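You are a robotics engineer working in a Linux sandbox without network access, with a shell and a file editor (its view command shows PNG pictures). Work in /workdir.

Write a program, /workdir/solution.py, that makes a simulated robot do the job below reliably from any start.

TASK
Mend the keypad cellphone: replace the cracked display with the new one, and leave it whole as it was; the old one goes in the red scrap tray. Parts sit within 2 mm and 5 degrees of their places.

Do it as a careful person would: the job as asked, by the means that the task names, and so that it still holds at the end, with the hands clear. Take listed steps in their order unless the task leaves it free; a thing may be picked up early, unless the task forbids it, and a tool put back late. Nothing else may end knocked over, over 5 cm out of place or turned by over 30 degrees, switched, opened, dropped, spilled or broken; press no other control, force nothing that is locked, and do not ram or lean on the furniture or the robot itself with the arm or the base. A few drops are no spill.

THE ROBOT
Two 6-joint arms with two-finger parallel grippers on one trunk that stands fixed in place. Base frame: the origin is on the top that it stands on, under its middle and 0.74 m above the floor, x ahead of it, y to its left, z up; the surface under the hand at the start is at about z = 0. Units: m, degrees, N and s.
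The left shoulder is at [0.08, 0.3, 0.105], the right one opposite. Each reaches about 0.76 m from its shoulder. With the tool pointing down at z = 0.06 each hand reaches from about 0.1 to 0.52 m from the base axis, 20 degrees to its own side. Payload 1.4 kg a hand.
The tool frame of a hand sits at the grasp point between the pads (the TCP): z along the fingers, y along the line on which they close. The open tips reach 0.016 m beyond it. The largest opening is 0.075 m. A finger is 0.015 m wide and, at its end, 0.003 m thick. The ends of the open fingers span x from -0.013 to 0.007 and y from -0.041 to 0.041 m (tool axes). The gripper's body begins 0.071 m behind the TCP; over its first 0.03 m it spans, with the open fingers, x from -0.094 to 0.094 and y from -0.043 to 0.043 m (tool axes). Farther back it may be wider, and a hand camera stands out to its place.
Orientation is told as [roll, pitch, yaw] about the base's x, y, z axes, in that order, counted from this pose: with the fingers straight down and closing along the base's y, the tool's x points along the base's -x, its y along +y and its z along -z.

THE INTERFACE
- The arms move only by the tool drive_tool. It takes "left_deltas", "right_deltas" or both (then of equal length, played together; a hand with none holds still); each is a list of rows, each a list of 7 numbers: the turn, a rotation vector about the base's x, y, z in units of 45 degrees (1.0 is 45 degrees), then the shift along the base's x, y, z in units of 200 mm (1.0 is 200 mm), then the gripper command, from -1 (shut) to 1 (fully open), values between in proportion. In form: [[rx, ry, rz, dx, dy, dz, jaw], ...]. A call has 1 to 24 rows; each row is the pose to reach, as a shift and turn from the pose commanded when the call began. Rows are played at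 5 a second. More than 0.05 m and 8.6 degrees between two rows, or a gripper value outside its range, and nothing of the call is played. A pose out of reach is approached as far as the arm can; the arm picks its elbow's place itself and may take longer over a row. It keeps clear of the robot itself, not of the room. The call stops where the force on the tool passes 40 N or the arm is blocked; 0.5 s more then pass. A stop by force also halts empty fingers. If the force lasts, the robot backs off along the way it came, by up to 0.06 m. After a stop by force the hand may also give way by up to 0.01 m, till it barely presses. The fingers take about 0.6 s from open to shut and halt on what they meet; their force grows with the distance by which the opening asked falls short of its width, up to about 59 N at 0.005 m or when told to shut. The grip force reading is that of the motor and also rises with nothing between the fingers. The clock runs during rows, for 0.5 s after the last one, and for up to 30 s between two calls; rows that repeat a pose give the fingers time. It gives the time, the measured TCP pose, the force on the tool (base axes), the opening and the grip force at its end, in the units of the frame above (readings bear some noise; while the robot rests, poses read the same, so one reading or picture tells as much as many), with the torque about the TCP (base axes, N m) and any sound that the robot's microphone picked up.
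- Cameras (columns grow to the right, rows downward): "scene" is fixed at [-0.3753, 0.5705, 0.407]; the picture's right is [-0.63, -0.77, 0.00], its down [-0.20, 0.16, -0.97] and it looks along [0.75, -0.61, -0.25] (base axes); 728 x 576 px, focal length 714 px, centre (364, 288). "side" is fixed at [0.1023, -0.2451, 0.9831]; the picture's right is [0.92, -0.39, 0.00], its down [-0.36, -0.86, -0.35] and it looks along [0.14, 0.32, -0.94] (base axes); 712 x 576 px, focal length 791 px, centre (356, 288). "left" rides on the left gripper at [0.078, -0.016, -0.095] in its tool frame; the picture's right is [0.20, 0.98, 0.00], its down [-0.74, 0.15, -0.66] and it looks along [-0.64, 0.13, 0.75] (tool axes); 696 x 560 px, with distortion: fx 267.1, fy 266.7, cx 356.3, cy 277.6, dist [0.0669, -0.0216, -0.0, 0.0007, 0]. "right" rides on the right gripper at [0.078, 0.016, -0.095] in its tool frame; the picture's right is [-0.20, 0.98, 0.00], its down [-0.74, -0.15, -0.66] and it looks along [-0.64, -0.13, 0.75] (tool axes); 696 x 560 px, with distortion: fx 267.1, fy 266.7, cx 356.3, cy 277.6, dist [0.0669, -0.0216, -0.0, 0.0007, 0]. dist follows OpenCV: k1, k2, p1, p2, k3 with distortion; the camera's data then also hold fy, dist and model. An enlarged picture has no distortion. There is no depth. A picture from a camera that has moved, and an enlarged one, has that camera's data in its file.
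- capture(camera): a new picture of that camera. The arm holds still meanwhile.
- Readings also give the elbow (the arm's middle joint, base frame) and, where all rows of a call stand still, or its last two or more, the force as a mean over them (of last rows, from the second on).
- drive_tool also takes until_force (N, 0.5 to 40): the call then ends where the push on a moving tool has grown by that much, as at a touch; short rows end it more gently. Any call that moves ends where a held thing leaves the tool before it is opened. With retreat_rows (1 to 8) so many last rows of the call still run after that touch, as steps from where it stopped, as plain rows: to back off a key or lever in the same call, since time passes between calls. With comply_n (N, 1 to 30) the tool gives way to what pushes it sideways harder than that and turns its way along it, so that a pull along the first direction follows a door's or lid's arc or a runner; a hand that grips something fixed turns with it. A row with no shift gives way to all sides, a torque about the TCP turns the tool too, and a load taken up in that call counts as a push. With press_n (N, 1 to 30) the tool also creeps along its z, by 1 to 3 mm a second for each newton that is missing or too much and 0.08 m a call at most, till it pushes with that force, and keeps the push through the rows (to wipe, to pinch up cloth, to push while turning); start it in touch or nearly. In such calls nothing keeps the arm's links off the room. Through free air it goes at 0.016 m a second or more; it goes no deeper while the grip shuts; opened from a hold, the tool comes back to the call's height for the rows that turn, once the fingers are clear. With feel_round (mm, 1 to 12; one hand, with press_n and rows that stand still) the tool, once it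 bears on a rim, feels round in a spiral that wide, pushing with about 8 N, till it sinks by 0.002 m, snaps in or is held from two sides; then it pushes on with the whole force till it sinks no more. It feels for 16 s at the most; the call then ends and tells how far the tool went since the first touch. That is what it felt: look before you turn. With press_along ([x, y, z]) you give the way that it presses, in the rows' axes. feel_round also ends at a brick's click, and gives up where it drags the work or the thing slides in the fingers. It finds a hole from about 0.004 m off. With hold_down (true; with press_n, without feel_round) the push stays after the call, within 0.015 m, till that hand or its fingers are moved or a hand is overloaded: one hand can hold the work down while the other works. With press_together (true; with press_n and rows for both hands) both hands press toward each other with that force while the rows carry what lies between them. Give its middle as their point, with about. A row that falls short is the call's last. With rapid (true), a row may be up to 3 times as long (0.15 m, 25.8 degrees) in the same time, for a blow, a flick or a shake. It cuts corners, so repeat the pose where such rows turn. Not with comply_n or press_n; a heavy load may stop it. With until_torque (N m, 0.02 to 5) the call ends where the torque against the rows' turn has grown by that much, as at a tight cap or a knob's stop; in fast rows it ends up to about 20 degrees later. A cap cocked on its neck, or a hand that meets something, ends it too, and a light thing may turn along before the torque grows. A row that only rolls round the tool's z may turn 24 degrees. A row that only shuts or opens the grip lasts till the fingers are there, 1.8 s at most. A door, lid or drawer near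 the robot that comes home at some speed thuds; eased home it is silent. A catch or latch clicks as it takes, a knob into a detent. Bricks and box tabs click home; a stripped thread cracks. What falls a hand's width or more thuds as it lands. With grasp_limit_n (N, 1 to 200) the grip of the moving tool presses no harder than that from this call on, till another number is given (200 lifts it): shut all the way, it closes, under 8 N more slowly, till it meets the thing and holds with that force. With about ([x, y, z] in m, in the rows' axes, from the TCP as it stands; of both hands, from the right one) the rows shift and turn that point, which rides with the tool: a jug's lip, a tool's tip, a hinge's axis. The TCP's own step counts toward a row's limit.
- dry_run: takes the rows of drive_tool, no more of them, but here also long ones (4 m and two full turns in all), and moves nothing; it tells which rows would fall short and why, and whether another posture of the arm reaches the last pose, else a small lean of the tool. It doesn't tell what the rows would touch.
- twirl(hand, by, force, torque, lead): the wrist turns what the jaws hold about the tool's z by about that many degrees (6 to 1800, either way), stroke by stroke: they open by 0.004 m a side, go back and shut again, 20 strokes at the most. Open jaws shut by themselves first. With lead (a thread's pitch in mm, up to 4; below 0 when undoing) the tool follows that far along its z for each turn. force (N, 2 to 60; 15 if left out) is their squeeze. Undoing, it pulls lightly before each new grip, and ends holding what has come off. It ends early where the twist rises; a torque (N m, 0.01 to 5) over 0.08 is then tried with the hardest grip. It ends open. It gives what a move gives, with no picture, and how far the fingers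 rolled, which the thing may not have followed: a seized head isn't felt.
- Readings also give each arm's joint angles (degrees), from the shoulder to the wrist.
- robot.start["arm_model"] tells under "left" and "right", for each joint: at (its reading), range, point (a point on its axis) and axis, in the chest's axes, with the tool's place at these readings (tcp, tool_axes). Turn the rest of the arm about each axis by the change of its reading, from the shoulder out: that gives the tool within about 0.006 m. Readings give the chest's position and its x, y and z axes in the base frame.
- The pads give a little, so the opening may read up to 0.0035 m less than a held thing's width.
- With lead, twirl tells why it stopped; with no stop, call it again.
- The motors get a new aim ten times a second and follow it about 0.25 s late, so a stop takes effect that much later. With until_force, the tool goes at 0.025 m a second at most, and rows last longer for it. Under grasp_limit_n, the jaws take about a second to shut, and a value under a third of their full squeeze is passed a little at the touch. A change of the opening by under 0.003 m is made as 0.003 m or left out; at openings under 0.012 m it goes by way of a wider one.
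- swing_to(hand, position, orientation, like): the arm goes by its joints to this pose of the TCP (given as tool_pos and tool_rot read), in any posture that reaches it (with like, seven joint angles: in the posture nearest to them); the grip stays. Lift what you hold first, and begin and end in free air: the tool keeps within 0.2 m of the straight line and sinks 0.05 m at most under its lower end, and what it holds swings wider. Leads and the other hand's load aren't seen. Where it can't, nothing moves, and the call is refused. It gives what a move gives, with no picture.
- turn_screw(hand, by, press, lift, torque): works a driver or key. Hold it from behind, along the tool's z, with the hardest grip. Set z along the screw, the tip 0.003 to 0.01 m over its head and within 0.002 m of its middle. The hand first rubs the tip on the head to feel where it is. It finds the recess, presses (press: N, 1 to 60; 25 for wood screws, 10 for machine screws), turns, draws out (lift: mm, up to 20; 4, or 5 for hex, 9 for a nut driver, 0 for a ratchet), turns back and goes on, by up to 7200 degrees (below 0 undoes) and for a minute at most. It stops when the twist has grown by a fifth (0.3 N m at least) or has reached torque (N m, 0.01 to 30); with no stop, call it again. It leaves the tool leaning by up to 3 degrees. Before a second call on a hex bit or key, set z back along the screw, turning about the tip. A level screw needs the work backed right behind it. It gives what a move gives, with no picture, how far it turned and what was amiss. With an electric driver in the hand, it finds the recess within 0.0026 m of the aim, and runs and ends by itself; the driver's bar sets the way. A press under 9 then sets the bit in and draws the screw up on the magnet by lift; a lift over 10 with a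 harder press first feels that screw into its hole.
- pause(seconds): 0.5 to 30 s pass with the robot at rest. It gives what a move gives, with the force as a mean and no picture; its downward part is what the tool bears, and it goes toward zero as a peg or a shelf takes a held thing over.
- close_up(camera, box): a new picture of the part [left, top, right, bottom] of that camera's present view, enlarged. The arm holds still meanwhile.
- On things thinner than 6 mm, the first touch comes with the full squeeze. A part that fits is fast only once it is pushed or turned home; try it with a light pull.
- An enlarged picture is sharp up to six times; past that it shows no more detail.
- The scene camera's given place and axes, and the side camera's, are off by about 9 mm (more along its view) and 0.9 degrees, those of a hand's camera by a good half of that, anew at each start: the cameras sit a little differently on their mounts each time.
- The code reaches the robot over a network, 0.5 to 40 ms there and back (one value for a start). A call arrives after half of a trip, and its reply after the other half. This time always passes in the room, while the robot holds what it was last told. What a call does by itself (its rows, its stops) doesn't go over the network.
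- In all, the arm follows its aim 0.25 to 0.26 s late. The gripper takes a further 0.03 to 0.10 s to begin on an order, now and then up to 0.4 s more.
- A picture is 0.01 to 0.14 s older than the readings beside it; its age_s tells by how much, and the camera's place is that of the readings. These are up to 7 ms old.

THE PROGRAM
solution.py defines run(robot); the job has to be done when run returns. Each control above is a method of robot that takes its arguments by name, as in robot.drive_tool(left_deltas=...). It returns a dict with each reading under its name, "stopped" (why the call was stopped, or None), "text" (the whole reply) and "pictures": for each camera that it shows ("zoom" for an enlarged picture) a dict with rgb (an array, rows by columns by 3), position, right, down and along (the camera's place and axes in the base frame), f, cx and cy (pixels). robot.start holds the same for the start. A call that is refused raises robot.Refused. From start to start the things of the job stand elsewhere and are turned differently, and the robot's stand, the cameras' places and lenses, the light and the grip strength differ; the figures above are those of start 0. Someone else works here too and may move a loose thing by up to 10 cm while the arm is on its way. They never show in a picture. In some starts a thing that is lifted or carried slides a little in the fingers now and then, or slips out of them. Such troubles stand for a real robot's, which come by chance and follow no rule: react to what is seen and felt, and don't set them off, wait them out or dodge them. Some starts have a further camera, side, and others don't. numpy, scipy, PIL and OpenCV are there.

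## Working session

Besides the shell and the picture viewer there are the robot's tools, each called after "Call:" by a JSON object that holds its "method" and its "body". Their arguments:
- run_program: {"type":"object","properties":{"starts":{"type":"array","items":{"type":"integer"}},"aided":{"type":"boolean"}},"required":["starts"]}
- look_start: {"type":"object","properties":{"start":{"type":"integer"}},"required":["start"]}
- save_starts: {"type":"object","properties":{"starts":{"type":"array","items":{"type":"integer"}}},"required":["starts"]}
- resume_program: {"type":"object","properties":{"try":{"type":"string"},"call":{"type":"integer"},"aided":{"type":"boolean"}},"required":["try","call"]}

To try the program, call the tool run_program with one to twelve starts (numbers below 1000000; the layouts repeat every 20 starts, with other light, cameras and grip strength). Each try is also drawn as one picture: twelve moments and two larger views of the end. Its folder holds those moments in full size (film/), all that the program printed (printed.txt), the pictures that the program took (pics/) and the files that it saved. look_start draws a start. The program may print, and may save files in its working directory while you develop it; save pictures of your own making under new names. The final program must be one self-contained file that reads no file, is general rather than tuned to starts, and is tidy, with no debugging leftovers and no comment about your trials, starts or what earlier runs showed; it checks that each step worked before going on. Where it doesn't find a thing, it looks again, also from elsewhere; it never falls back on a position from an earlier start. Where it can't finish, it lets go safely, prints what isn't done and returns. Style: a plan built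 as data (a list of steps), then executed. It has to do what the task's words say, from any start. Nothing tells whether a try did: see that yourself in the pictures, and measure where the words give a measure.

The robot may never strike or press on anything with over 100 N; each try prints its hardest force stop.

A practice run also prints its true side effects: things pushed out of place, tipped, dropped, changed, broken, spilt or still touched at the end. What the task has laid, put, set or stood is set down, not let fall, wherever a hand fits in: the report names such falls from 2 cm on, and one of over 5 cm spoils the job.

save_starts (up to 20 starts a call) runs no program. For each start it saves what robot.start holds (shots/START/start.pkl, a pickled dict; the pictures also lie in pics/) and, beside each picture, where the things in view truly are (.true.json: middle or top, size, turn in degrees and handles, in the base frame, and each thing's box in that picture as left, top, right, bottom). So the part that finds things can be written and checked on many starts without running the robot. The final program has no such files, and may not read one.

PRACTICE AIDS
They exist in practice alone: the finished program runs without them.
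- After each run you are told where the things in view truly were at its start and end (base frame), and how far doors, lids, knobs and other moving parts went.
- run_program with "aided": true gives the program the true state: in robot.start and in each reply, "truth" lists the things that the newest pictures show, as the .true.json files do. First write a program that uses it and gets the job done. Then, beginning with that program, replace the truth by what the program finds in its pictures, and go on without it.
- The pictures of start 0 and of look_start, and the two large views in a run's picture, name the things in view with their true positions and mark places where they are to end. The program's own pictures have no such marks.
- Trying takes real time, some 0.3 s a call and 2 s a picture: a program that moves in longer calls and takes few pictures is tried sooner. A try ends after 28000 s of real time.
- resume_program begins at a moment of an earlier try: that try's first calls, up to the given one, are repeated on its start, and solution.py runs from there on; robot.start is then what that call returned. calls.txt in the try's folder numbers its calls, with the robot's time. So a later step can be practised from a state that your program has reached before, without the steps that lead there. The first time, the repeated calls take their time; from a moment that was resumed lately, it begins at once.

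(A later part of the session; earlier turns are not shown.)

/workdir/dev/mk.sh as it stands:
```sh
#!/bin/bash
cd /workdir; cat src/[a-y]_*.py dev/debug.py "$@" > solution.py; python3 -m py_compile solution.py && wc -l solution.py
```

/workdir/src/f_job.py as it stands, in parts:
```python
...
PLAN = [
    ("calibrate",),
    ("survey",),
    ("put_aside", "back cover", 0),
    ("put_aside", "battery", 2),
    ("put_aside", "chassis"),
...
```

```bash
cd /workdir; awk '$1>=116 && $1<=166' runs/020_start39/log.txt | sed 's/truth.*long green board/board/' | grep -v "^ *[0-9]* -- \|search q.* 0\.[0-5]" | cut -c1-165; echo; awk '$1>=250 && $1<=272' runs/020_start33/log.txt | sed 's/truth.*long green board/board/' | grep -v "^ *[0-9]* -- \|search q" | cut -c1-165
```

```text
 116   track q116 phone 0.92/724 moved [0.19 0.05 -0.17 0.02 0.01 0.00] at [356.74 90.11 -0.17 0.02 0.01 -93.68] 0.1s
 117    l 10x[0.33 -0.10 -0.71 -0.02 0.07 -0.34]  T [356.40 90.20 42.17 -0.18 0.16 -93.68] F [-1.3, 1.5, 0.2] gap 46.8  
 118   track q118 phone 0.91/718 moved [-0.19 0.16 0.10 0.05 -0.01 -0.00] at [356.90 90.29 0.10 0.05 -0.01 -93.68] 0.1s
 119    l 3x[0.00 0.00 0.00 0.00 0.00 0.00] {'grasp_limit_n': 20} T [356.20 90.10 42.17 -0.13 -0.13 -93.66] F [2.4, -3.7, 4.6] gap 41.2  
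 120    l 7x[-1.22 0.87 16.00 0.00 0.00 0.00]  SEAT [0.47 -0.67 11.90 0.00 -0.10 -0.09] F [-0.6, 0.4, -1.6] gap 41.2  
 121 HOLD board [0.11 -0.03 0.12 0.09 -0.08 -0.03] tilt [0.17 5.77 0.00] shift [0.00 0.00 -2.43]
 122    l 5x[0.00 0.00 11.93 -0.00 -0.00 -0.00]  SEAT [0.21 -1.26 23.94 -0.22 -0.16 -0.04] F [0.6, -0.9, -1.4] gap 41.2  
 123    l 24x[10.72 188.11 0.17 -10.21 4.35 132.64]  SEAT [-24.36 6.60 26.84 -0.06 -0.12 15.97] F [-0.3, -0.2, 0.3] gap 23.3 stopped in row 7 (left hand): the held t
 123 !! Lost('the board slipped from the fingers')
 123 board [361.0, 118.0, 30.0] -82.0 2; grey chassis [259.0, 207.0, 8.0] -90.0 2; red back cover [425.0, 337.0, 10.0] 90.0 0; spare part rest [236.0, 5.0, 6.0] -111
 123 == recover  t=189.1
 124    l 5x[0.00 0.00 11.33 -0.00 -0.00 -0.00]  T [365.30 114.10 78.07 0.13 -0.30 -77.73] F [1.3, -2.2, -1.6] gap 0.0  
 125    l 7x[-74.69 45.38 49.50 3.99 4.60 -13.59]  T [291.70 158.20 128.77 -4.97 3.00 -90.72] F [1.9, -1.9, 0.7] gap 0.0  
 127 board [361.0, 118.0, 30.0] -82.0 2; grey chassis [259.0, 207.0, 8.0] -90.0 2; red back cover [425.0, 337.0, 10.0] 90.0 0; cracked display [355.0, 92.0, 25.0] -9
 127 == put_aside board  t=192.6
 128    l 7x[64.71 -64.84 -48.77 -1.72 -4.03 4.43]  T [353.40 94.50 80.17 -0.97 1.65 -87.49] F [0.6, -0.7, 0.0] gap 46.2  
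 130    l 5x[9.28 2.90 -0.17 0.25 -0.81 1.52]  T [362.20 97.00 80.97 -0.06 1.76 -86.19] F [-3.4, 2.5, -1.2] gap 46.2  
 131    l 5x[0.55 -0.12 -22.62 0.09 0.09 0.19]  T [362.60 97.40 58.97 -0.23 2.00 -85.61] F [-4.5, 2.3, -0.7] gap 46.2  
 133    l 10x[0.52 2.25 -10.78 0.06 -0.15 -0.06]  T [365.40 100.60 48.97 0.65 2.38 -85.24] F [0.8, 0.1, 0.8] gap 46.2  
 134   track q134 board 0.98/322 moved [0.39 -0.32 0.46 -0.12 -0.08 -0.15] at [362.99 100.11 27.84 -0.16 1.96 -85.89] 0.0s
 135    l 10x[-2.15 -0.98 -0.24 -0.39 0.71 -0.64]  T [362.40 99.90 48.57 -0.15 2.38 -85.64] F [0.9, -1.5, 1.4] gap 46.2  
 136   track q136 board 0.99/348 moved [0.47 -0.10 -0.39 0.01 -0.03 0.02] at [362.92 99.65 27.44 -0.14 1.93 -85.87] 0.0s
 137    l 10x[0.38 -0.52 -6.27 -0.36 -0.03 -0.19]  T [363.00 99.40 42.47 -0.36 1.96 -85.81] F [0.4, -0.4, 1.3] gap 46.2  
 138   track q138 board 0.98/348 moved [-0.40 0.09 -0.18 0.02 -0.02 -0.01] at [362.98 100.06 27.27 -0.12 1.91 -85.88] 0.0s
 139    l 3x[0.00 0.00 0.00 0.00 0.00 0.00] {'grasp_limit_n': 20} T [363.50 99.90 41.97 -0.37 1.75 -85.89] F [-2.0, 1.3, 2.1] gap 41.2  
 140    l 7x[-1.25 0.83 16.00 0.00 0.00 0.00]  SEAT [-10.23 5.07 12.47 -0.12 2.01 7.79] F [0.9, -1.7, -1.7] gap 41.2  
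 141 HOLD board [-0.20 0.13 0.06 -0.61 -0.11 0.02] tilt [0.17 5.77 0.00] shift [0.00 0.00 -2.43]
 142    l 5x[0.00 0.00 11.83 -0.00 0.00 -0.00]  SEAT [-10.34 4.98 25.11 0.14 1.96 7.76] F [0.1, -0.3, -2.7] gap 41.2  
 143    l 24x[2.18 186.14 -0.66 -10.80 1.01 131.20]  T [375.00 229.10 66.57 1.32 0.47 0.84] F [-1.1, 0.3, -0.5] gap 23.1 stopped in row 18 (left hand): the held thin
 143 !! Lost('the board slipped from the fingers')
 143 board [373.0, 213.0, 6.0] -8.0 10; grey chassis [259.0, 207.0, 8.0] -90.0 2; red back cover [425.0, 337.0, 10.0] 90.0 0; cracked display [355.0, 92.0, 25.0] -90
 143 == recover  t=217.9
 144    l 5x[0.00 0.00 13.43 0.00 -0.00 0.00]  T [375.20 228.80 79.77 1.29 0.48 0.54] F [-1.6, 0.1, -2.0] gap 0.0  
 145    l 17x[-51.70 12.20 47.80 3.38 4.29 -73.14]  T [325.60 242.50 127.97 -4.62 3.22 -72.45] F [1.4, -0.1, 0.2] gap 0.0  
 147 board [373.0, 213.0, 6.0] -8.0 10; white battery [275.0, 336.0, 15.0] 89.0 0; grey chassis [259.0, 207.0, 8.0] -90.0 2; red back cover [425.0, 337.0, 10.0] 90.0
 147 == put_aside board  t=223.3
 148    l 15x[46.47 -42.56 -47.97 -13.35 2.61 60.02]  T [369.30 200.60 80.77 -9.72 -1.07 -12.75] F [-1.1, -0.6, 1.1] gap 46.4  
 150    l 5x[7.73 9.77 -0.77 0.95 -1.40 1.65]  T [375.90 207.60 79.87 -9.60 -2.07 -11.06] F [0.5, -0.2, 0.4] gap 46.4  
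 151    l 5x[0.98 5.22 -47.14 1.10 -0.40 -0.05]  T [378.00 212.40 34.37 -8.76 -2.36 -10.76] F [-0.2, -0.6, 0.9] gap 46.4  
 153    l 10x[-2.04 0.07 -11.30 0.50 0.14 -0.41]  T [376.20 215.50 22.27 -7.13 -2.36 -11.05] F [-0.1, 0.2, 2.1] gap 46.4  
 154   track q154 board 0.98/320 moved [-0.37 -1.15 0.14 -0.20 0.13 0.07] at [375.34 208.44 2.79 -8.50 -1.91 -11.24] 0.0s
 155    l 10x[-0.71 -3.83 0.64 -1.26 0.66 -0.31]  T [375.40 211.60 22.77 -8.38 -1.86 -11.15] F [-0.2, -0.5, 1.2] gap 46.4  
 156   track q156 board 0.99/348 moved [0.06 0.04 -0.30 0.03 -0.17 -0.08] at [375.40 208.43 2.49 -8.47 -2.09 -11.30] 0.0s
 157    l 10x[-0.05 -0.72 -5.56 -0.08 -0.13 -0.09]  T [375.70 210.60 18.27 -8.37 -2.06 -11.25] F [-1.1, 0.1, 4.6] gap 46.4  
 158   track q158 board 0.98/348 moved [0.32 -0.76 -0.34 0.08 0.02 -0.07] at [375.56 207.57 2.28 -8.38 -2.08 -11.37] 0.0s
 159    l 10x[-0.12 -0.60 -1.07 -0.01 -0.01 -0.07]  T [375.60 210.40 18.07 -8.76 -1.86 -11.15] F [0.5, -0.2, 6.8] gap 46.2  
 160   track q160 board 0.98/348 moved [0.02 0.69 -0.17 -0.06 0.00 0.08] at [375.72 208.21 2.01 -8.44 -2.07 -11.30] 0.0s
 161    l 10x[0.01 0.01 -1.14 0.20 -0.19 -0.05]  T [375.60 210.20 18.07 -8.56 -1.96 -11.25] F [2.3, 0.3, 9.6] gap 46.2  
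 162   track q162 board 0.98/348 moved [-0.26 0.09 0.07 0.08 0.10 0.02] at [375.48 208.36 2.06 -8.37 -1.96 -11.29] 0.0s
 163    l 10x[-0.10 0.20 -1.09 0.13 -0.02 -0.00]  T [374.50 210.90 17.47 -8.28 -1.76 -11.35] F [3.2, -0.9, 13.9] gap 46.2  
 164   track q164 board 0.98/348 moved [-0.26 0.08 -0.39 -0.02 0.03 0.01] at [375.24 208.43 1.66 -8.38 -1.93 -11.28] 0.0s
 165    l 10x[0.46 -0.15 -0.90 -0.08 -0.09 0.03]  T [376.40 210.60 17.27 -8.47 -2.36 -11.26] F [3.2, -0.5, 16.0] gap 46.2  
 166   track q166 board 0.98/348 moved [0.03 -0.23 -0.37 -0.05 -0.01 -0.05] at [375.23 208.15 1.33 -8.43 -1.95 -11.33] 0.0s

 250    l 5x[0.00 0.00 25.14 -0.00 0.00 -0.00]  T [250.70 338.50 65.16 0.15 -1.46 91.17] F [0.5, 0.3, -2.4] gap 41.0  
 251    l 24x[27.10 -161.95 0.61 2.38 -1.16 -129.02]  T [277.60 174.50 66.46 0.38 0.18 -36.82] F [-1.9, 2.3, -1.7] gap 41.0  
 252    l 15x[-27.72 -71.73 0.24 0.20 -1.00 -51.08]  SEAT [-11.24 6.99 25.61 0.04 -0.06 9.17] F [-0.3, -0.4, -1.0] gap 11.3 stopped in row 9 (left hand): the held th
 252 !! Lost('the board slipped from the fingers')
 252 board [264.0, 137.0, 31.0] -66.0 5; white battery [251.0, 465.0, 3.0] -45.0 0; grey chassis [173.0, 531.0, 6.0] -45.0 0; red back cover [325.0, 334.0, 10.0] 90.
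 252 == recover  t=396.2
 253    l 5x[0.00 0.00 12.94 -0.00 -0.00 0.00]  T [257.40 116.00 78.86 0.07 0.04 -79.80] F [-0.6, 1.2, -2.0] gap 0.0  
 254    l 7x[-0.29 -0.52 50.00 2.42 -0.06 -23.31]  T [255.00 114.60 129.16 -1.05 2.09 -102.41] F [-0.2, 0.6, -2.0] gap 0.0  
 256 board [264.0, 137.0, 31.0] -66.0 5; grey chassis [173.0, 531.0, 6.0] -45.0 0; red back cover [325.0, 334.0, 10.0] 90.0 0; spare part rest [136.0, 44.0, 6.0] -10
 256 == put_in board t=399.7
 257    l 10x[2.99 17.51 -49.16 -1.06 -5.13 37.01]  T [258.80 133.70 80.76 4.99 1.19 -66.70] F [0.9, -2.2, 0.7] gap 46.7  
 259    l 5x[1.56 -1.94 -0.76 -1.05 -0.26 1.61]  T [259.70 131.90 79.86 5.27 0.48 -65.11] F [0.8, -1.4, 1.2] gap 46.7  
 260    l 5x[-0.56 -0.74 -21.08 -0.50 0.21 -0.00]  T [260.60 132.50 59.36 5.08 0.07 -64.71] F [-0.6, -0.1, 2.0] gap 46.7  
 262    l 10x[-1.13 -1.78 -10.49 0.02 0.20 -0.50]  T [258.20 130.70 49.56 4.99 -0.23 -65.01] F [0.5, -0.5, 1.4] gap 46.7  
 263   track q263 board 0.98/348 moved [-0.34 -0.31 -0.07 0.16 -0.06 -0.05] at [260.40 131.53 28.05 4.99 0.17 -65.32] 0.0s
 264    l 10x[0.84 0.14 -6.71 0.29 0.09 -0.23]  T [259.50 130.30 42.66 4.88 0.17 -65.01] F [1.1, -0.4, 0.7] gap 46.7  
 265   track q265 board 0.99/348 moved [0.48 -0.09 -0.02 0.05 -0.03 -0.01] at [260.52 131.06 28.02 5.03 0.14 -65.33] 0.0s
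 266    l 3x[0.00 0.00 0.00 0.00 0.00 0.00] {'grasp_limit_n': 20} T [259.00 129.90 42.56 4.98 0.07 -65.21] F [2.6, -3.1, 5.4] gap 41.0  
 267    l 7x[-1.14 0.97 16.00 0.00 0.00 0.00]  SEAT [-25.68 11.27 13.97 5.29 -0.27 23.55] F [0.5, 0.3, -3.0] gap 41.0  
 268 HOLD board [0.19 0.06 -0.12 -0.22 -0.06 0.31] tilt [1.52 1.91 0.00] shift [0.00 0.00 -1.14]
 269    l 5x[0.00 0.00 9.84 -0.00 -0.00 0.00]  SEAT [-25.67 11.46 23.28 5.36 -0.14 23.56] F [0.5, 0.6, -1.5] gap 41.0  
 270    l 7x[-9.84 -25.38 0.54 -0.96 4.52 -23.77]  SEAT [0.01 0.56 25.20 0.19 0.11 0.18] F [-0.6, 1.8, 0.0] gap 41.0  
 272    l 5x[-0.02 -0.49 -1.43 0.28 0.62 -0.33]  SEAT [-0.09 0.20 24.45 0.15 -0.00 0.32] F [-1.8, 2.8, -0.4] gap 41.0  
```

```bash
cd /workdir; grep -h "== put_aside board\|== put_in board\|== discard" runs/020_start39/log.txt | head -2;  grep -h "== put_in board\|== discard" runs/020_start28/log.txt runs/020_start20/log.txt | head -8; ls runs/020_start39 | grep state | head -20 | tr '\n' ' '; head -5 runs/020_start39/calls.txt | cut -c1-200; sed -n '122,124p' runs/020_start39/calls.txt | cut -c1-300
```

```text
 106 == put_aside board  t=164.8
 127 == put_aside board  t=192.6
 126 == discard cracked display t=187.1
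 216 == put_in board t=322.2
 237 == put_in board t=349.9
 264 == put_in board t=387.0
 288 == put_in board t=418.6
 316 == put_in board t=455.5
 344 == put_in board t=492.5
 372 == put_in board t=529.8
state0.pkl state106.pkl state123.pkl state127.pkl state143.pkl state147.pkl state200.pkl state201.pkl state255.pkl state256.pkl state29.pkl state310.pkl state311.pkl state365.pkl state366.pkl state4.pkl state420.pkl state55.pkl state83.pkl 1 1.9 s drive_tool
2 1.9 s close_up
3 3.6 s drive_tool
4 3.6 s close_up
5 7.0 s drive_tool
122 186.8 s drive_tool
123 189.1 s drive_tool
124 190.6 s drive_tool
```

```bash
cd /workdir; cat > dev/x_exp.py <<'EOF'
RESUME = ('/workdir/runs/020_start39/state106.pkl', 5)
_pp = phone_parts
def phone_parts():
    a, b = _pp()
    for p in (*a, b): p.squeeze = 200
    return a, b
del PLAN[9:]
EOF
dev/mk.sh dev/x_exp.py
```

```text
1291 solution.py
```

Call:
{"method": "resume_program", "body": {"try": "020_start39", "call": 106, "aided": true}}

```text
start 39: the program ran to its end; ended at 643 s after 329 calls; force stops 6, the hardest at 44 N; side effects: none; picture: runs/021_start39/film.png
truly, at the start (base frame, m): new display middle [0.236, 0.005, 0.014], turned -111.0 degrees; grey chassis middle [0.355, 0.11, 0.031], turned -90.0 degrees; red back cover middle [0.355, 0.11, 0.035], turned -90.0 degrees; scrap top [0.415, -0.12, 0.004], turned -90.0 degrees; ribbed parts rest middle [0.35, 0.335, 0.006], turned -90.0 degrees; red scrap tray middle [0.415, -0.12, 0.013], turned -90.0 degrees; leaflet middle [0.627, 0.161, 0.133], turned -89.0 degrees; spare part rest middle [0.236, 0.005, 0.006], turned -111.0 degrees
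truly, at the end (base frame, m): new display middle [0.355, 0.092, 0.025], turned -90.0 degrees; long green board middle [0.182, 0.205, 0.001], turned -90.0 degrees; white battery middle [0.275, 0.336, 0.015], turned 89.0 degrees; grey chassis middle [0.259, 0.207, 0.008], turned -90.0 degrees; red back cover middle [0.425, 0.337, 0.01], turned 90.0 degrees; cracked display middle [0.417, -0.119, 0.006], turned -90.0 degrees; scrap top [0.415, -0.12, 0.004], turned -90.0 degrees; ribbed parts rest middle [0.35, 0.335, 0.006], turned -90.0 degrees; red scrap tray middle [0.415, -0.12, 0.013], turned -90.0 degrees; leaflet middle [0.627, 0.161, 0.133], turned -89.0 degrees; spare part rest middle [0.236, 0.005, 0.006], turned -111.0 degrees
255 put_in board !! the board has shifted in the fingers
291 put_in board !! the left arm was stopped in row 10 (left hand): the force on the tool passed its limit at 42 N (the readings are from after the stop); the commanded pose is now the measured one
319 put_in board !! the left arm was stopped in row 10 (left hand): the force on the tool passed its limit at 41 N (the readings are from after the stop); the commanded pose is now the measured one
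347 put_in board !! the left arm was stopped in row 10 (left hand): the force on the tool passed its limit at 43 N (the readings are from after the stop); the commanded pose is now the measured one
375 put_in board !! the left arm was stopped in row 10 (left hand): the force on the tool passed its limit at 44 N (the readings are from after the stop); the commanded pose is now the measured one
405 put_in board !! the left arm was stopped in row 1 (left hand): the force on the tool passed its limit at 41 N (the readings are from after the stop); the commanded pose is now the measured one
433 put_in board !! the left arm was stopped in row 10 (left hand): the force on the tool passed its limit at 42 N (the readings are from after the stop); the commanded pose is now the measured one
Stopped: the left arm was stopped in row 10 (left hand): the force on the tool passed its limit at 42 N (the readings are from after the stop); the commanded pose is now the measured one. Not done: put_in board
calls 435 t 642.7 cpu 30
```

```bash
cd /workdir; grep -E "HOLD|!!|==|MISS" runs/021_start39/log.txt | cut -c1-120 | head -24; awk '$1>=244 && $1<=256' runs/021_start39/log.txt | grep -v "search q.* phone" | cut -c1-175; awk '$1>=268 && $1<=280' runs/021_start39/log.txt | cut -c1-175
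```

```text
 106 == put_aside board  t=0
 121 HOLD board [-0.18 0.04 0.16 -0.15 -0.14 0.09] tilt [0.29 5.76 0.00] shift [0.00 0.00 -1.92]
 135 == discard cracked display t=208.0
 149 HOLD cracked display [-0.76 -0.01 -0.07 -0.01 0.31 -0.35] tilt [0.21 5.76 0.00] shift [0.00 0.00 -2.21]
 177 HOLD cracked display [-0.98 -0.02 -0.19 0.29 -0.01 179.93] tilt [-2.99 1.58 0.00] shift [-0.37 -34.22 1.93]
 190 == put_in new display t=296.3
 206 HOLD new display [0.32 -0.49 -0.53 1.94 -0.14 0.24] tilt [0.21 5.76 0.00] shift [0.00 0.00 -2.21]
 214 MISS new display [-2.54 1.11 6.13 0.98 1.29 -0.03] hold [0.03 -0.68 -0.03 1.88 0.55 0.21]
 216 MISS new display [-0.47 0.07 4.97 -0.10 0.32 0.42] hold [0.16 -0.68 -0.23 1.84 0.40 0.13]
 219 MISS new display [0.25 0.39 -0.57 -0.12 0.17 0.47] hold [0.12 -0.68 -0.18 1.82 0.41 0.09]
 222 == put_in board t=345.6
 238 HOLD board [-0.40 0.79 -4.03 -4.67 0.00 0.20] tilt [0.09 5.64 0.00] shift [0.00 0.00 -2.94]
 247 MISS board [1.04 0.43 8.53 0.59 -0.21 -0.25] hold [-0.43 0.90 -3.90 -5.10 0.03 0.19]
 249 MISS board [-0.33 0.53 5.35 -0.23 0.09 0.06] hold [-0.32 0.89 -4.05 -5.08 0.02 0.17]
 251 MISS board [-0.65 0.08 4.60 0.07 0.16 -0.10] hold [-0.33 0.88 -4.02 -5.09 0.04 0.18]
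 253 MISS board [0.18 0.02 4.91 -0.03 -0.10 -0.06] hold [-0.29 0.88 -4.10 -5.15 -0.01 0.19]
 255 MISS board [0.17 0.06 4.75 0.02 -0.15 -0.05] hold [-0.28 0.90 -4.10 -5.17 -0.00 0.20]
 255 !! Trouble('the board has shifted in the fingers')
 255 == recover  t=400.1
 256 == put_in board t=402.0
 291 !! Trouble('the left arm was stopped in row 10 (left hand): the force on the tool passed its limit at 42 N (the rea
 291 == recover  t=451.0
 292 == put_in board t=452.5
 319 !! Trouble('the left arm was stopped in row 10 (left hand): the force on the tool passed its limit at 41 N (the rea
 244    l 5x[0.94 -0.73 -14.89 -0.81 -0.35 -0.07]  SEAT [0.14 -0.90 13.88 0.71 -0.36 0.01] F [2.2, -3.2, 0.2] gap 40.7  
 245   search q245 board 0.99/306 moved [0.03 -0.02 0.04 -0.06 0.01 0.00] at [354.98 89.72 40.92 0.64 -0.36 -93.95] 0.3s
 246    l 10x[1.98 0.85 -8.80 0.26 0.29 0.20]  SEAT [1.01 0.13 7.81 0.58 -0.22 -0.28] F [0.4, 0.7, 1.6] gap 40.7  
 247   search q247 board 0.98/306 moved [-0.03 -0.02 0.04 -0.12 0.02 0.02] at [357.05 89.89 34.85 0.46 -0.20 -93.94] 0.3s
 247   track q247 phone 0.89/282 moved [-0.06 -0.39 -0.67 -0.13 0.01 -0.01] at [356.62 90.96 -0.67 -0.13 0.01 -93.69] 0.0s
 247 MISS board [1.04 0.43 8.53 0.59 -0.21 -0.25] hold [-0.43 0.90 -3.90 -5.10 0.03 0.19]
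 248    l 10x[-0.13 0.80 -3.05 0.16 0.52 0.16]  SEAT [-0.40 0.59 5.14 -0.21 -0.10 0.04] F [0.1, -0.1, 0.2] gap 40.7  
 249   search q249 board 0.98/306 moved [-0.11 0.01 0.15 -0.02 0.01 0.01] at [357.35 91.42 32.28 -0.23 -0.09 -93.64] 0.3s
 249   track q249 phone 0.86/308 moved [-0.08 0.07 -0.06 0.01 -0.18 -0.01] at [356.79 91.03 -0.06 0.01 -0.18 -93.70] 0.0s
 249 MISS board [-0.33 0.53 5.35 -0.23 0.09 0.06] hold [-0.32 0.89 -4.05 -5.08 0.02 0.17]
 250    l 10x[-0.39 -0.15 -0.07 -0.06 -0.15 -0.03]  SEAT [-0.52 0.19 4.84 0.16 0.18 -0.04] F [2.2, -3.8, 4.9] gap 40.7  
 251   search q251 board 0.98/306 moved [0.01 0.01 -0.03 0.01 -0.02 -0.00] at [357.03 91.65 31.81 0.17 0.16 -93.75] 0.3s
 251   track q251 phone 0.88/306 moved [0.14 0.18 0.21 0.10 0.00 0.06] at [356.97 91.01 0.21 0.10 0.00 -93.65] 0.0s
 251 MISS board [-0.65 0.08 4.60 0.07 0.16 -0.10] hold [-0.33 0.88 -4.02 -5.09 0.04 0.18]
 252    l 10x[-0.05 -0.41 0.34 -0.10 0.05 0.05]  SEAT [0.01 -0.02 4.61 -0.13 -0.14 -0.08] F [-1.0, 0.2, 1.8] gap 40.7  
 253   search q253 board 0.98/306 moved [-0.05 0.01 0.08 0.06 0.05 -0.02] at [356.89 91.06 31.69 -0.07 -0.09 -93.75] 0.3s
 253   track q253 phone 0.85/304 moved [-0.23 -0.05 -0.22 -0.04 0.01 -0.04] at [356.86 91.24 -0.22 -0.04 0.01 -93.69] 0.0s
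 253 MISS board [0.18 0.02 4.91 -0.03 -0.10 -0.06] hold [-0.29 0.88 -4.10 -5.15 -0.01 0.19]
 254    l 20x[0.00 0.00 -10.91 0.00 0.00 0.00] {'until_force': 5} SEAT [0.16 0.02 5.01 -0.03 -0.00 -0.06] F [0.2, 0.0, 2.6] gap 40.7 stopped in row 4 (left hand): the force on
 255   search q255 board 0.98/306 moved [-0.01 -0.01 0.01 0.02 -0.00 -0.01] at [356.88 91.08 32.01 -0.01 -0.00 -93.76] 0.3s
 255   track q255 phone 0.86/304 moved [-0.10 -0.08 0.26 -0.04 0.15 -0.02] at [356.82 91.34 0.26 -0.04 0.15 -93.71] 0.0s
 255 MISS board [0.17 0.06 4.75 0.02 -0.15 -0.05] hold [-0.28 0.90 -4.10 -5.17 -0.00 0.20]
 255 !! Trouble('the board has shifted in the fingers')
 255 truth new display [355.0, 92.0, 25.0] -90.0 0; long green board [355.0, 110.0, 34.0] -90.0 0; grey chassis [259.0, 207.0, 8.0] -90.0 2; red back cover [425.0, 337.0, 10.0
 255 == recover  t=400.1
 256    l 5x[0.00 0.00 23.65 -0.00 0.00 -0.00]  SEAT [0.44 0.46 25.96 -0.08 -0.15 -0.05] F [-0.4, -0.1, -2.3] gap 40.7  
 256 truth new display [355.0, 92.0, 25.0] -90.0 0; long green board [356.0, 109.0, 54.0] -90.0 0; grey chassis [259.0, 207.0, 8.0] -90.0 2; red back cover [425.0, 337.0, 10.0
 256 == put_in board t=402.0
 256 -- lay left left t=402.0
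 256 -- free_spot left left t=402.0
 268    l 5x[3.19 0.15 -0.75 0.25 -1.43 0.12]  T [179.70 179.90 79.65 0.10 0.18 -93.77] F [1.0, -0.4, 1.7] gap 46.8  
 269    l 5x[-0.07 -1.02 -47.18 0.04 -0.11 0.03]  T [179.40 178.30 32.95 0.54 0.12 -93.67] F [0.9, 0.4, 1.6] gap 46.8  
 270   search q270 board 0.98/348 moved [0.24 -0.84 0.28 -0.25 0.09 0.14] at [178.90 178.82 2.04 -0.02 0.34 -93.62] 0.3s
 271    l 10x[-0.31 0.23 -10.10 0.18 0.48 0.01]  T [180.40 179.60 23.35 0.74 0.72 -93.11] F [-0.6, -0.5, 1.3] gap 46.8  
 272   track q272 board 0.99/339 moved [0.19 -0.18 -0.25 -0.03 -0.19 0.07] at [178.71 178.64 1.80 -0.05 0.14 -93.55] 0.0s
 273    l 10x[-1.49 -0.79 -0.53 -0.48 0.79 -0.46]  T [178.80 179.50 22.75 -0.05 0.33 -93.38] F [-1.5, -0.1, 1.3] gap 46.8  
 274   track q274 board 0.99/348 moved [-0.40 0.31 -0.17 0.01 -0.06 0.09] at [179.04 179.03 1.62 -0.04 0.09 -93.45] 0.0s
 275    l 10x[0.13 -0.31 -6.26 -0.17 0.00 -0.05]  T [178.80 178.80 18.05 0.15 0.13 -93.57] F [-0.2, -2.1, 11.8] gap 46.6  
 276   track q276 board 0.99/348 moved [0.02 0.07 0.04 0.04 0.02 0.04] at [179.10 179.00 1.66 -0.00 0.11 -93.41] 0.0s
 277    l 10x[0.17 0.09 -1.32 -0.01 0.09 0.09]  T [178.90 179.00 17.55 -0.14 0.24 -93.28] F [-0.3, -1.5, 18.5] gap 46.6  
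 278   track q278 board 0.99/348 moved [0.27 -0.40 -0.38 -0.02 0.06 -0.23] at [178.69 178.75 1.28 -0.02 0.17 -93.65] 0.0s
 279    l 10x[-0.11 -0.16 -1.19 -0.03 -0.08 -0.29]  T [179.00 179.20 17.55 -0.15 0.13 -93.37] F [1.6, -3.0, 21.1] gap 46.4  
 280   track q280 board 0.99/348 moved [-0.54 0.11 -0.01 0.05 -0.09 0.25] at [178.83 179.28 1.27 0.03 0.08 -93.40] 0.0s
```

```bash
cd /workdir; ls; ls src dev runs; wc -l src/*; cat dev/mk.sh; cat dev/debug.py; cat dev/x_exp.py
```

```text
__pycache__
dev
pics
runs
shots
solution.py
src
start0
v
dev:
arm.py
base0.py
bundle.py
debug.py
digest.py
env.py
ev.py
fits.py
flip.py
geo.py
groups.py
id.py
kin.py
mk.sh
models.py
mont.py
new.py
places.py
plot.py
pshapes.py
redo.py
rep.py
resid.py
seat.py
servo.py
slope.py
src_v1
src_v2
src_v3
surv.py
t1.py
t10.py
t2.py
t3.py
t4.py
t5.py
t6.py
t7.py
t8.py
t9.py
tol.py
x_exp.py
x_id.py

runs:
002_start6
003_start6
004_start6
005_start6
006_start6
007_start6
008_start6
009_start6
010_start0
010_start1
010_start10
010_start11
010_start12
010_start14
010_start16
010_start2
010_start3
010_start4
010_start7
010_start9
011_start13
011_start15
011_start17
011_start19
011_start5
011_start8
012_start0
012_start11
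012_start6
013_start0
013_start11
013_start13
013_start6
014_start11
014_start13
015_start11
015_start12
015_start6
016_start11
016_start12
017_start0
017_start11
017_start12
017_start6
018_start1
018_start10
018_start11
018_start12
018_start16
018_start17
018_start2
018_start4
018_start6
018_start9
019_start11
019_start17
019_start2
019_start3
019_start5
019_start7
020_start20
020_start21
020_start22
020_start23
020_start24
020_start25
020_start28
020_start33
020_start34
020_start35
020_start38
020_start39
021_start39

src:
a_geometry.py
b_shapes.py
c_vision.py
d_arm.py
e_things.py
f_job.py
   88 src/a_geometry.py
  207 src/b_shapes.py
  167 src/c_vision.py
  236 src/d_arm.py
   59 src/e_things.py
  425 src/f_job.py
 1182 total
#!/bin/bash
cd /workdir; cat src/[a-y]_*.py dev/debug.py "$@" > solution.py; python3 -m py_compile solution.py && wc -l solution.py


# ---- development only
import pickle, time, sys, traceback, os
np.set_printoptions(precision=2, suppress=True, linewidth=220)
_log = open('log.txt', 'w'); _D = dict(n=0, calls=0, depth=0, R=None, pic=None, truth=None, t=0); _fits = []
def six(T): return np.r_[T[:3, 3], Rotation.from_matrix(T[:3, :3]).as_euler('xyz', degrees=True)]
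def f6(v): return '[' + ' '.join(f'{x:.2f}' for x in v) + ']'
def LOG(*a): print(f"{_D['calls']:4d}", *a, file=_log, flush=True)
def _name(shape):
    R = _D['R']
    for t in ([*R.parts.values(), *R.fixtures] if R else []):
        if t.shape is shape: return t.name
    return f'shape{len(shape.points)}'
class _Robot:
    def __init__(s, robot): s._r = robot; s.start = robot.start; s.Refused = robot.Refused
    def __getattr__(s, k):
        def call(**kw):
            r = getattr(s._r, k)(**kw); _D['calls'] += 1; _D['t'] = r.get('t', _D['t'])
            if r.get('truth'): _D['truth'] = r['truth']
            if k == 'drive_tool':
                side = 'left' if 'left_deltas' in kw else 'right'; rows = kw[side + '_deltas']; last = np.array(rows[-1])
                R = _D['R']; T = pose(*np.multiply(r[side + '_tool_pos'], 1000), *r[side + '_tool_rot']); T = getattr(R, side).corrected(T) if R else T; rel = ''
                if R and R.phone.frame is not None:
                    arm = R.left if side == 'left' else R.right
                    if arm.part is not None and norm(T[:2, 3] - R.phone.frame[:2, 3]) < 40:
                        rel = 'SEAT ' + f6(six(inv(R.phone.frame @ arm.part.seat) @ T @ DOWN @ arm.hold))
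                extra = [l for l in r['text'].split('\n') if l and not l.startswith(('left', 'right', 't:', 'chest', 'stops so far'))]
                LOG(f"   {side[0]} {len(rows)}x{f6(np.r_[last[3:6] * 200, last[:3] * 45])}", {a: b for a, b in kw.items() if 'deltas' not in a} or '', rel or 'T ' + f6(six(T)),
                    'F', r[side + '_contact_force'], f"gap {r[side + '_finger_gap'] * 1000:.1f}", (r['stopped'] or '').replace('the force on the tool changed by as much as until_force', 'touch')[:110], extra or '')
            elif 'pictures' in r and r['pictures']:
                p = list(r['pictures'].values())[0]; _D['pic'] = _D['calls']
                cv2.imwrite(f"q{_D['calls']:04d}.jpg", p['rgb'][:, :, ::-1], [cv2.IMWRITE_JPEG_QUALITY, 97, cv2.IMWRITE_JPEG_SAMPLING_FACTOR, cv2.IMWRITE_JPEG_SAMPLING_FACTOR_444])
                _D['lens'] = {a: b for a, b in p.items() if a != 'rgb'}
            return r
        return call
def _wrap_fit(name):
    plain = getattr(View, name)
    def method(self, shape, guess, *a, **kw):
        _D['depth'] += 1; t0 = time.process_time()
        try: fit = plain(self, shape, guess, *a, **kw)
        finally: _D['depth'] -= 1
        if not _D['depth']:
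            LOG(f"  {name} q{_D['pic']} {_name(shape)} {fit.share:.2f}/{fit.count} moved {f6(six(inv(guess) @ fit.frame))} at {f6(six(fit.frame))} {time.process_time() - t0:.1f}s")
            R = _D['R']
            _fits.append(dict(pic=_D['pic'], lens=_D['lens'], camera=self.camera, blinds=self.blinds.solids, name=_name(shape), shape=vars(shape), guess=guess, frame=fit.frame, share=fit.share, count=fit.count, kind=name, args=a, kw=kw,
                              step=_D.get('step'), inside=[p.name for p in R.inside], tools=[x.tool for x in R.arms], held=[x.part and x.part.name for x in R.arms]))
        return fit
    setattr(View, name, method)
_wrap_fit('track'); _wrap_fit('search')
def _state(R):
    return dict(arms=[{k: (v.name if isinstance(v, Thing) else v) for k, v in vars(a).items() if k not in ('robot', 'chain')} | {'chain': vars(a.chain)} for a in R.arms],
                things={t.name: {k: v for k, v in vars(t).items() if k in ('frame', 'seat')} for t in [*R.parts.values(), *R.fixtures]}, inside=[p.name for p in R.inside])
def _restore(R, S):
    for a, d in zip(R.arms, S['arms']):
        vars(a.chain).update(d.pop('chain')); vars(a).update(d); a.part = R.parts.get(a.part)
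    for t in [*R.parts.values(), *R.fixtures]: vars(t).update(S['things'][t.name])
    R.assemble([R.parts[n] for n in S['inside']])
def _wrap_skill(name):
    plain = getattr(Repair, name)
    def method(self, *a, **kw):
        top = not _D.get('in'); _D['in'] = _D.get('in', 0) + 1; _D['R'] = self
        text = name + ' ' + ' '.join(getattr(x, 'name', getattr(x, 'side', '')) for x in a if not isinstance(x, np.ndarray))
        if top: _D['step'] = text; pickle.dump(_state(self), open(f"state{_D['calls']}.pkl", 'wb'))
        LOG('==' if top else '--', text, f"t={_D['t']}")
        try: return plain(self, *a, **kw)
        except Trouble as e:
            if not getattr(e, 'told', 0): e.told = 1; LOG('!!', repr(e)); print(_D['calls'], _D['step'], '!!', e)
            raise
        finally:
            _D['in'] -= 1
            if top and _D['truth']: LOG('truth', '; '.join(f"{t['name']} {(np.array(t['centre']) * 1000).round(1).tolist()} {t.get('yaw')} {t.get('tilt')}" for t in _D['truth'] if t['name'] not in ('leaflet', 'scrap')))
    setattr(Repair, name, method)
for _n in vars(Repair).copy():
    if not _n.startswith('_') and _n not in ('assemble', 'carry_out', 'view', 'sight', 'clear', 'handy', 'good_grips', 'note', 'use', 'suits', 'spot', 'holder', 'release', 'in_tray', 'misfit', 'close_in', 'lift', 'obtain', 'set_down'): _wrap_skill(_n)
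_misfit = Repair.misfit
def _m(self, part):
    r = _misfit(self, part); LOG('MISS', part.name, f6(offset(inv(self.phone.frame @ part.seat) @ self.left.tool @ self.left.hold)), 'hold', f6(offset(inv(self.left.hold), part.grip()))); return r
Repair.misfit = _m
_seated = Repair.seated
def _s(self, part):
    r = _seated(self, part); LOG('SEATED', part.name, r, f6(offset(inv(self.phone.frame @ part.seat) @ part.frame))); return r
Repair.seated = _s
_lift = Repair.lift
def _l(self, arm):
    _lift(self, arm); LOG('HOLD', arm.part.name, f6(offset(inv(arm.hold), arm.part.grip())), 'tilt', f6(arm.tilt), 'shift', f6(arm.shift))
Repair.lift = _l
_run = run
def run(robot):
    t0 = time.process_time()
    try:
        RESUME = globals().get('RESUME')
        if RESUME:
            S = pickle.load(open(RESUME[0], 'rb')); _D['calls'] = int(RESUME[0].split('state')[-1][:-4])
            robot.start = {**pickle.load(open('/workdir/shots/0/start.pkl', 'rb')), **{k: v for k, v in robot.start.items() if k != 'pictures'}}
            init = Repair.__init__
            def again(self, r): init(self, r); _restore(self, S)
            Repair.__init__ = again; del PLAN[:RESUME[1]]
        _run(_Robot(robot))
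    except Exception as e:
        LOG(traceback.format_exc()); print('FAILED', _D['calls'], _D.get('step'), repr(e))
    pickle.dump(_fits, open('fits.pkl', 'wb')); print(f"calls {_D['calls']} t {_D['t']} cpu {time.process_time() - t0:.0f}")
RESUME = ('/workdir/runs/020_start39/state106.pkl', 5)
_pp = phone_parts
def phone_parts():
    a, b = _pp()
    for p in (*a, b): p.squeeze = 200
    return a, b
del PLAN[9:]
```

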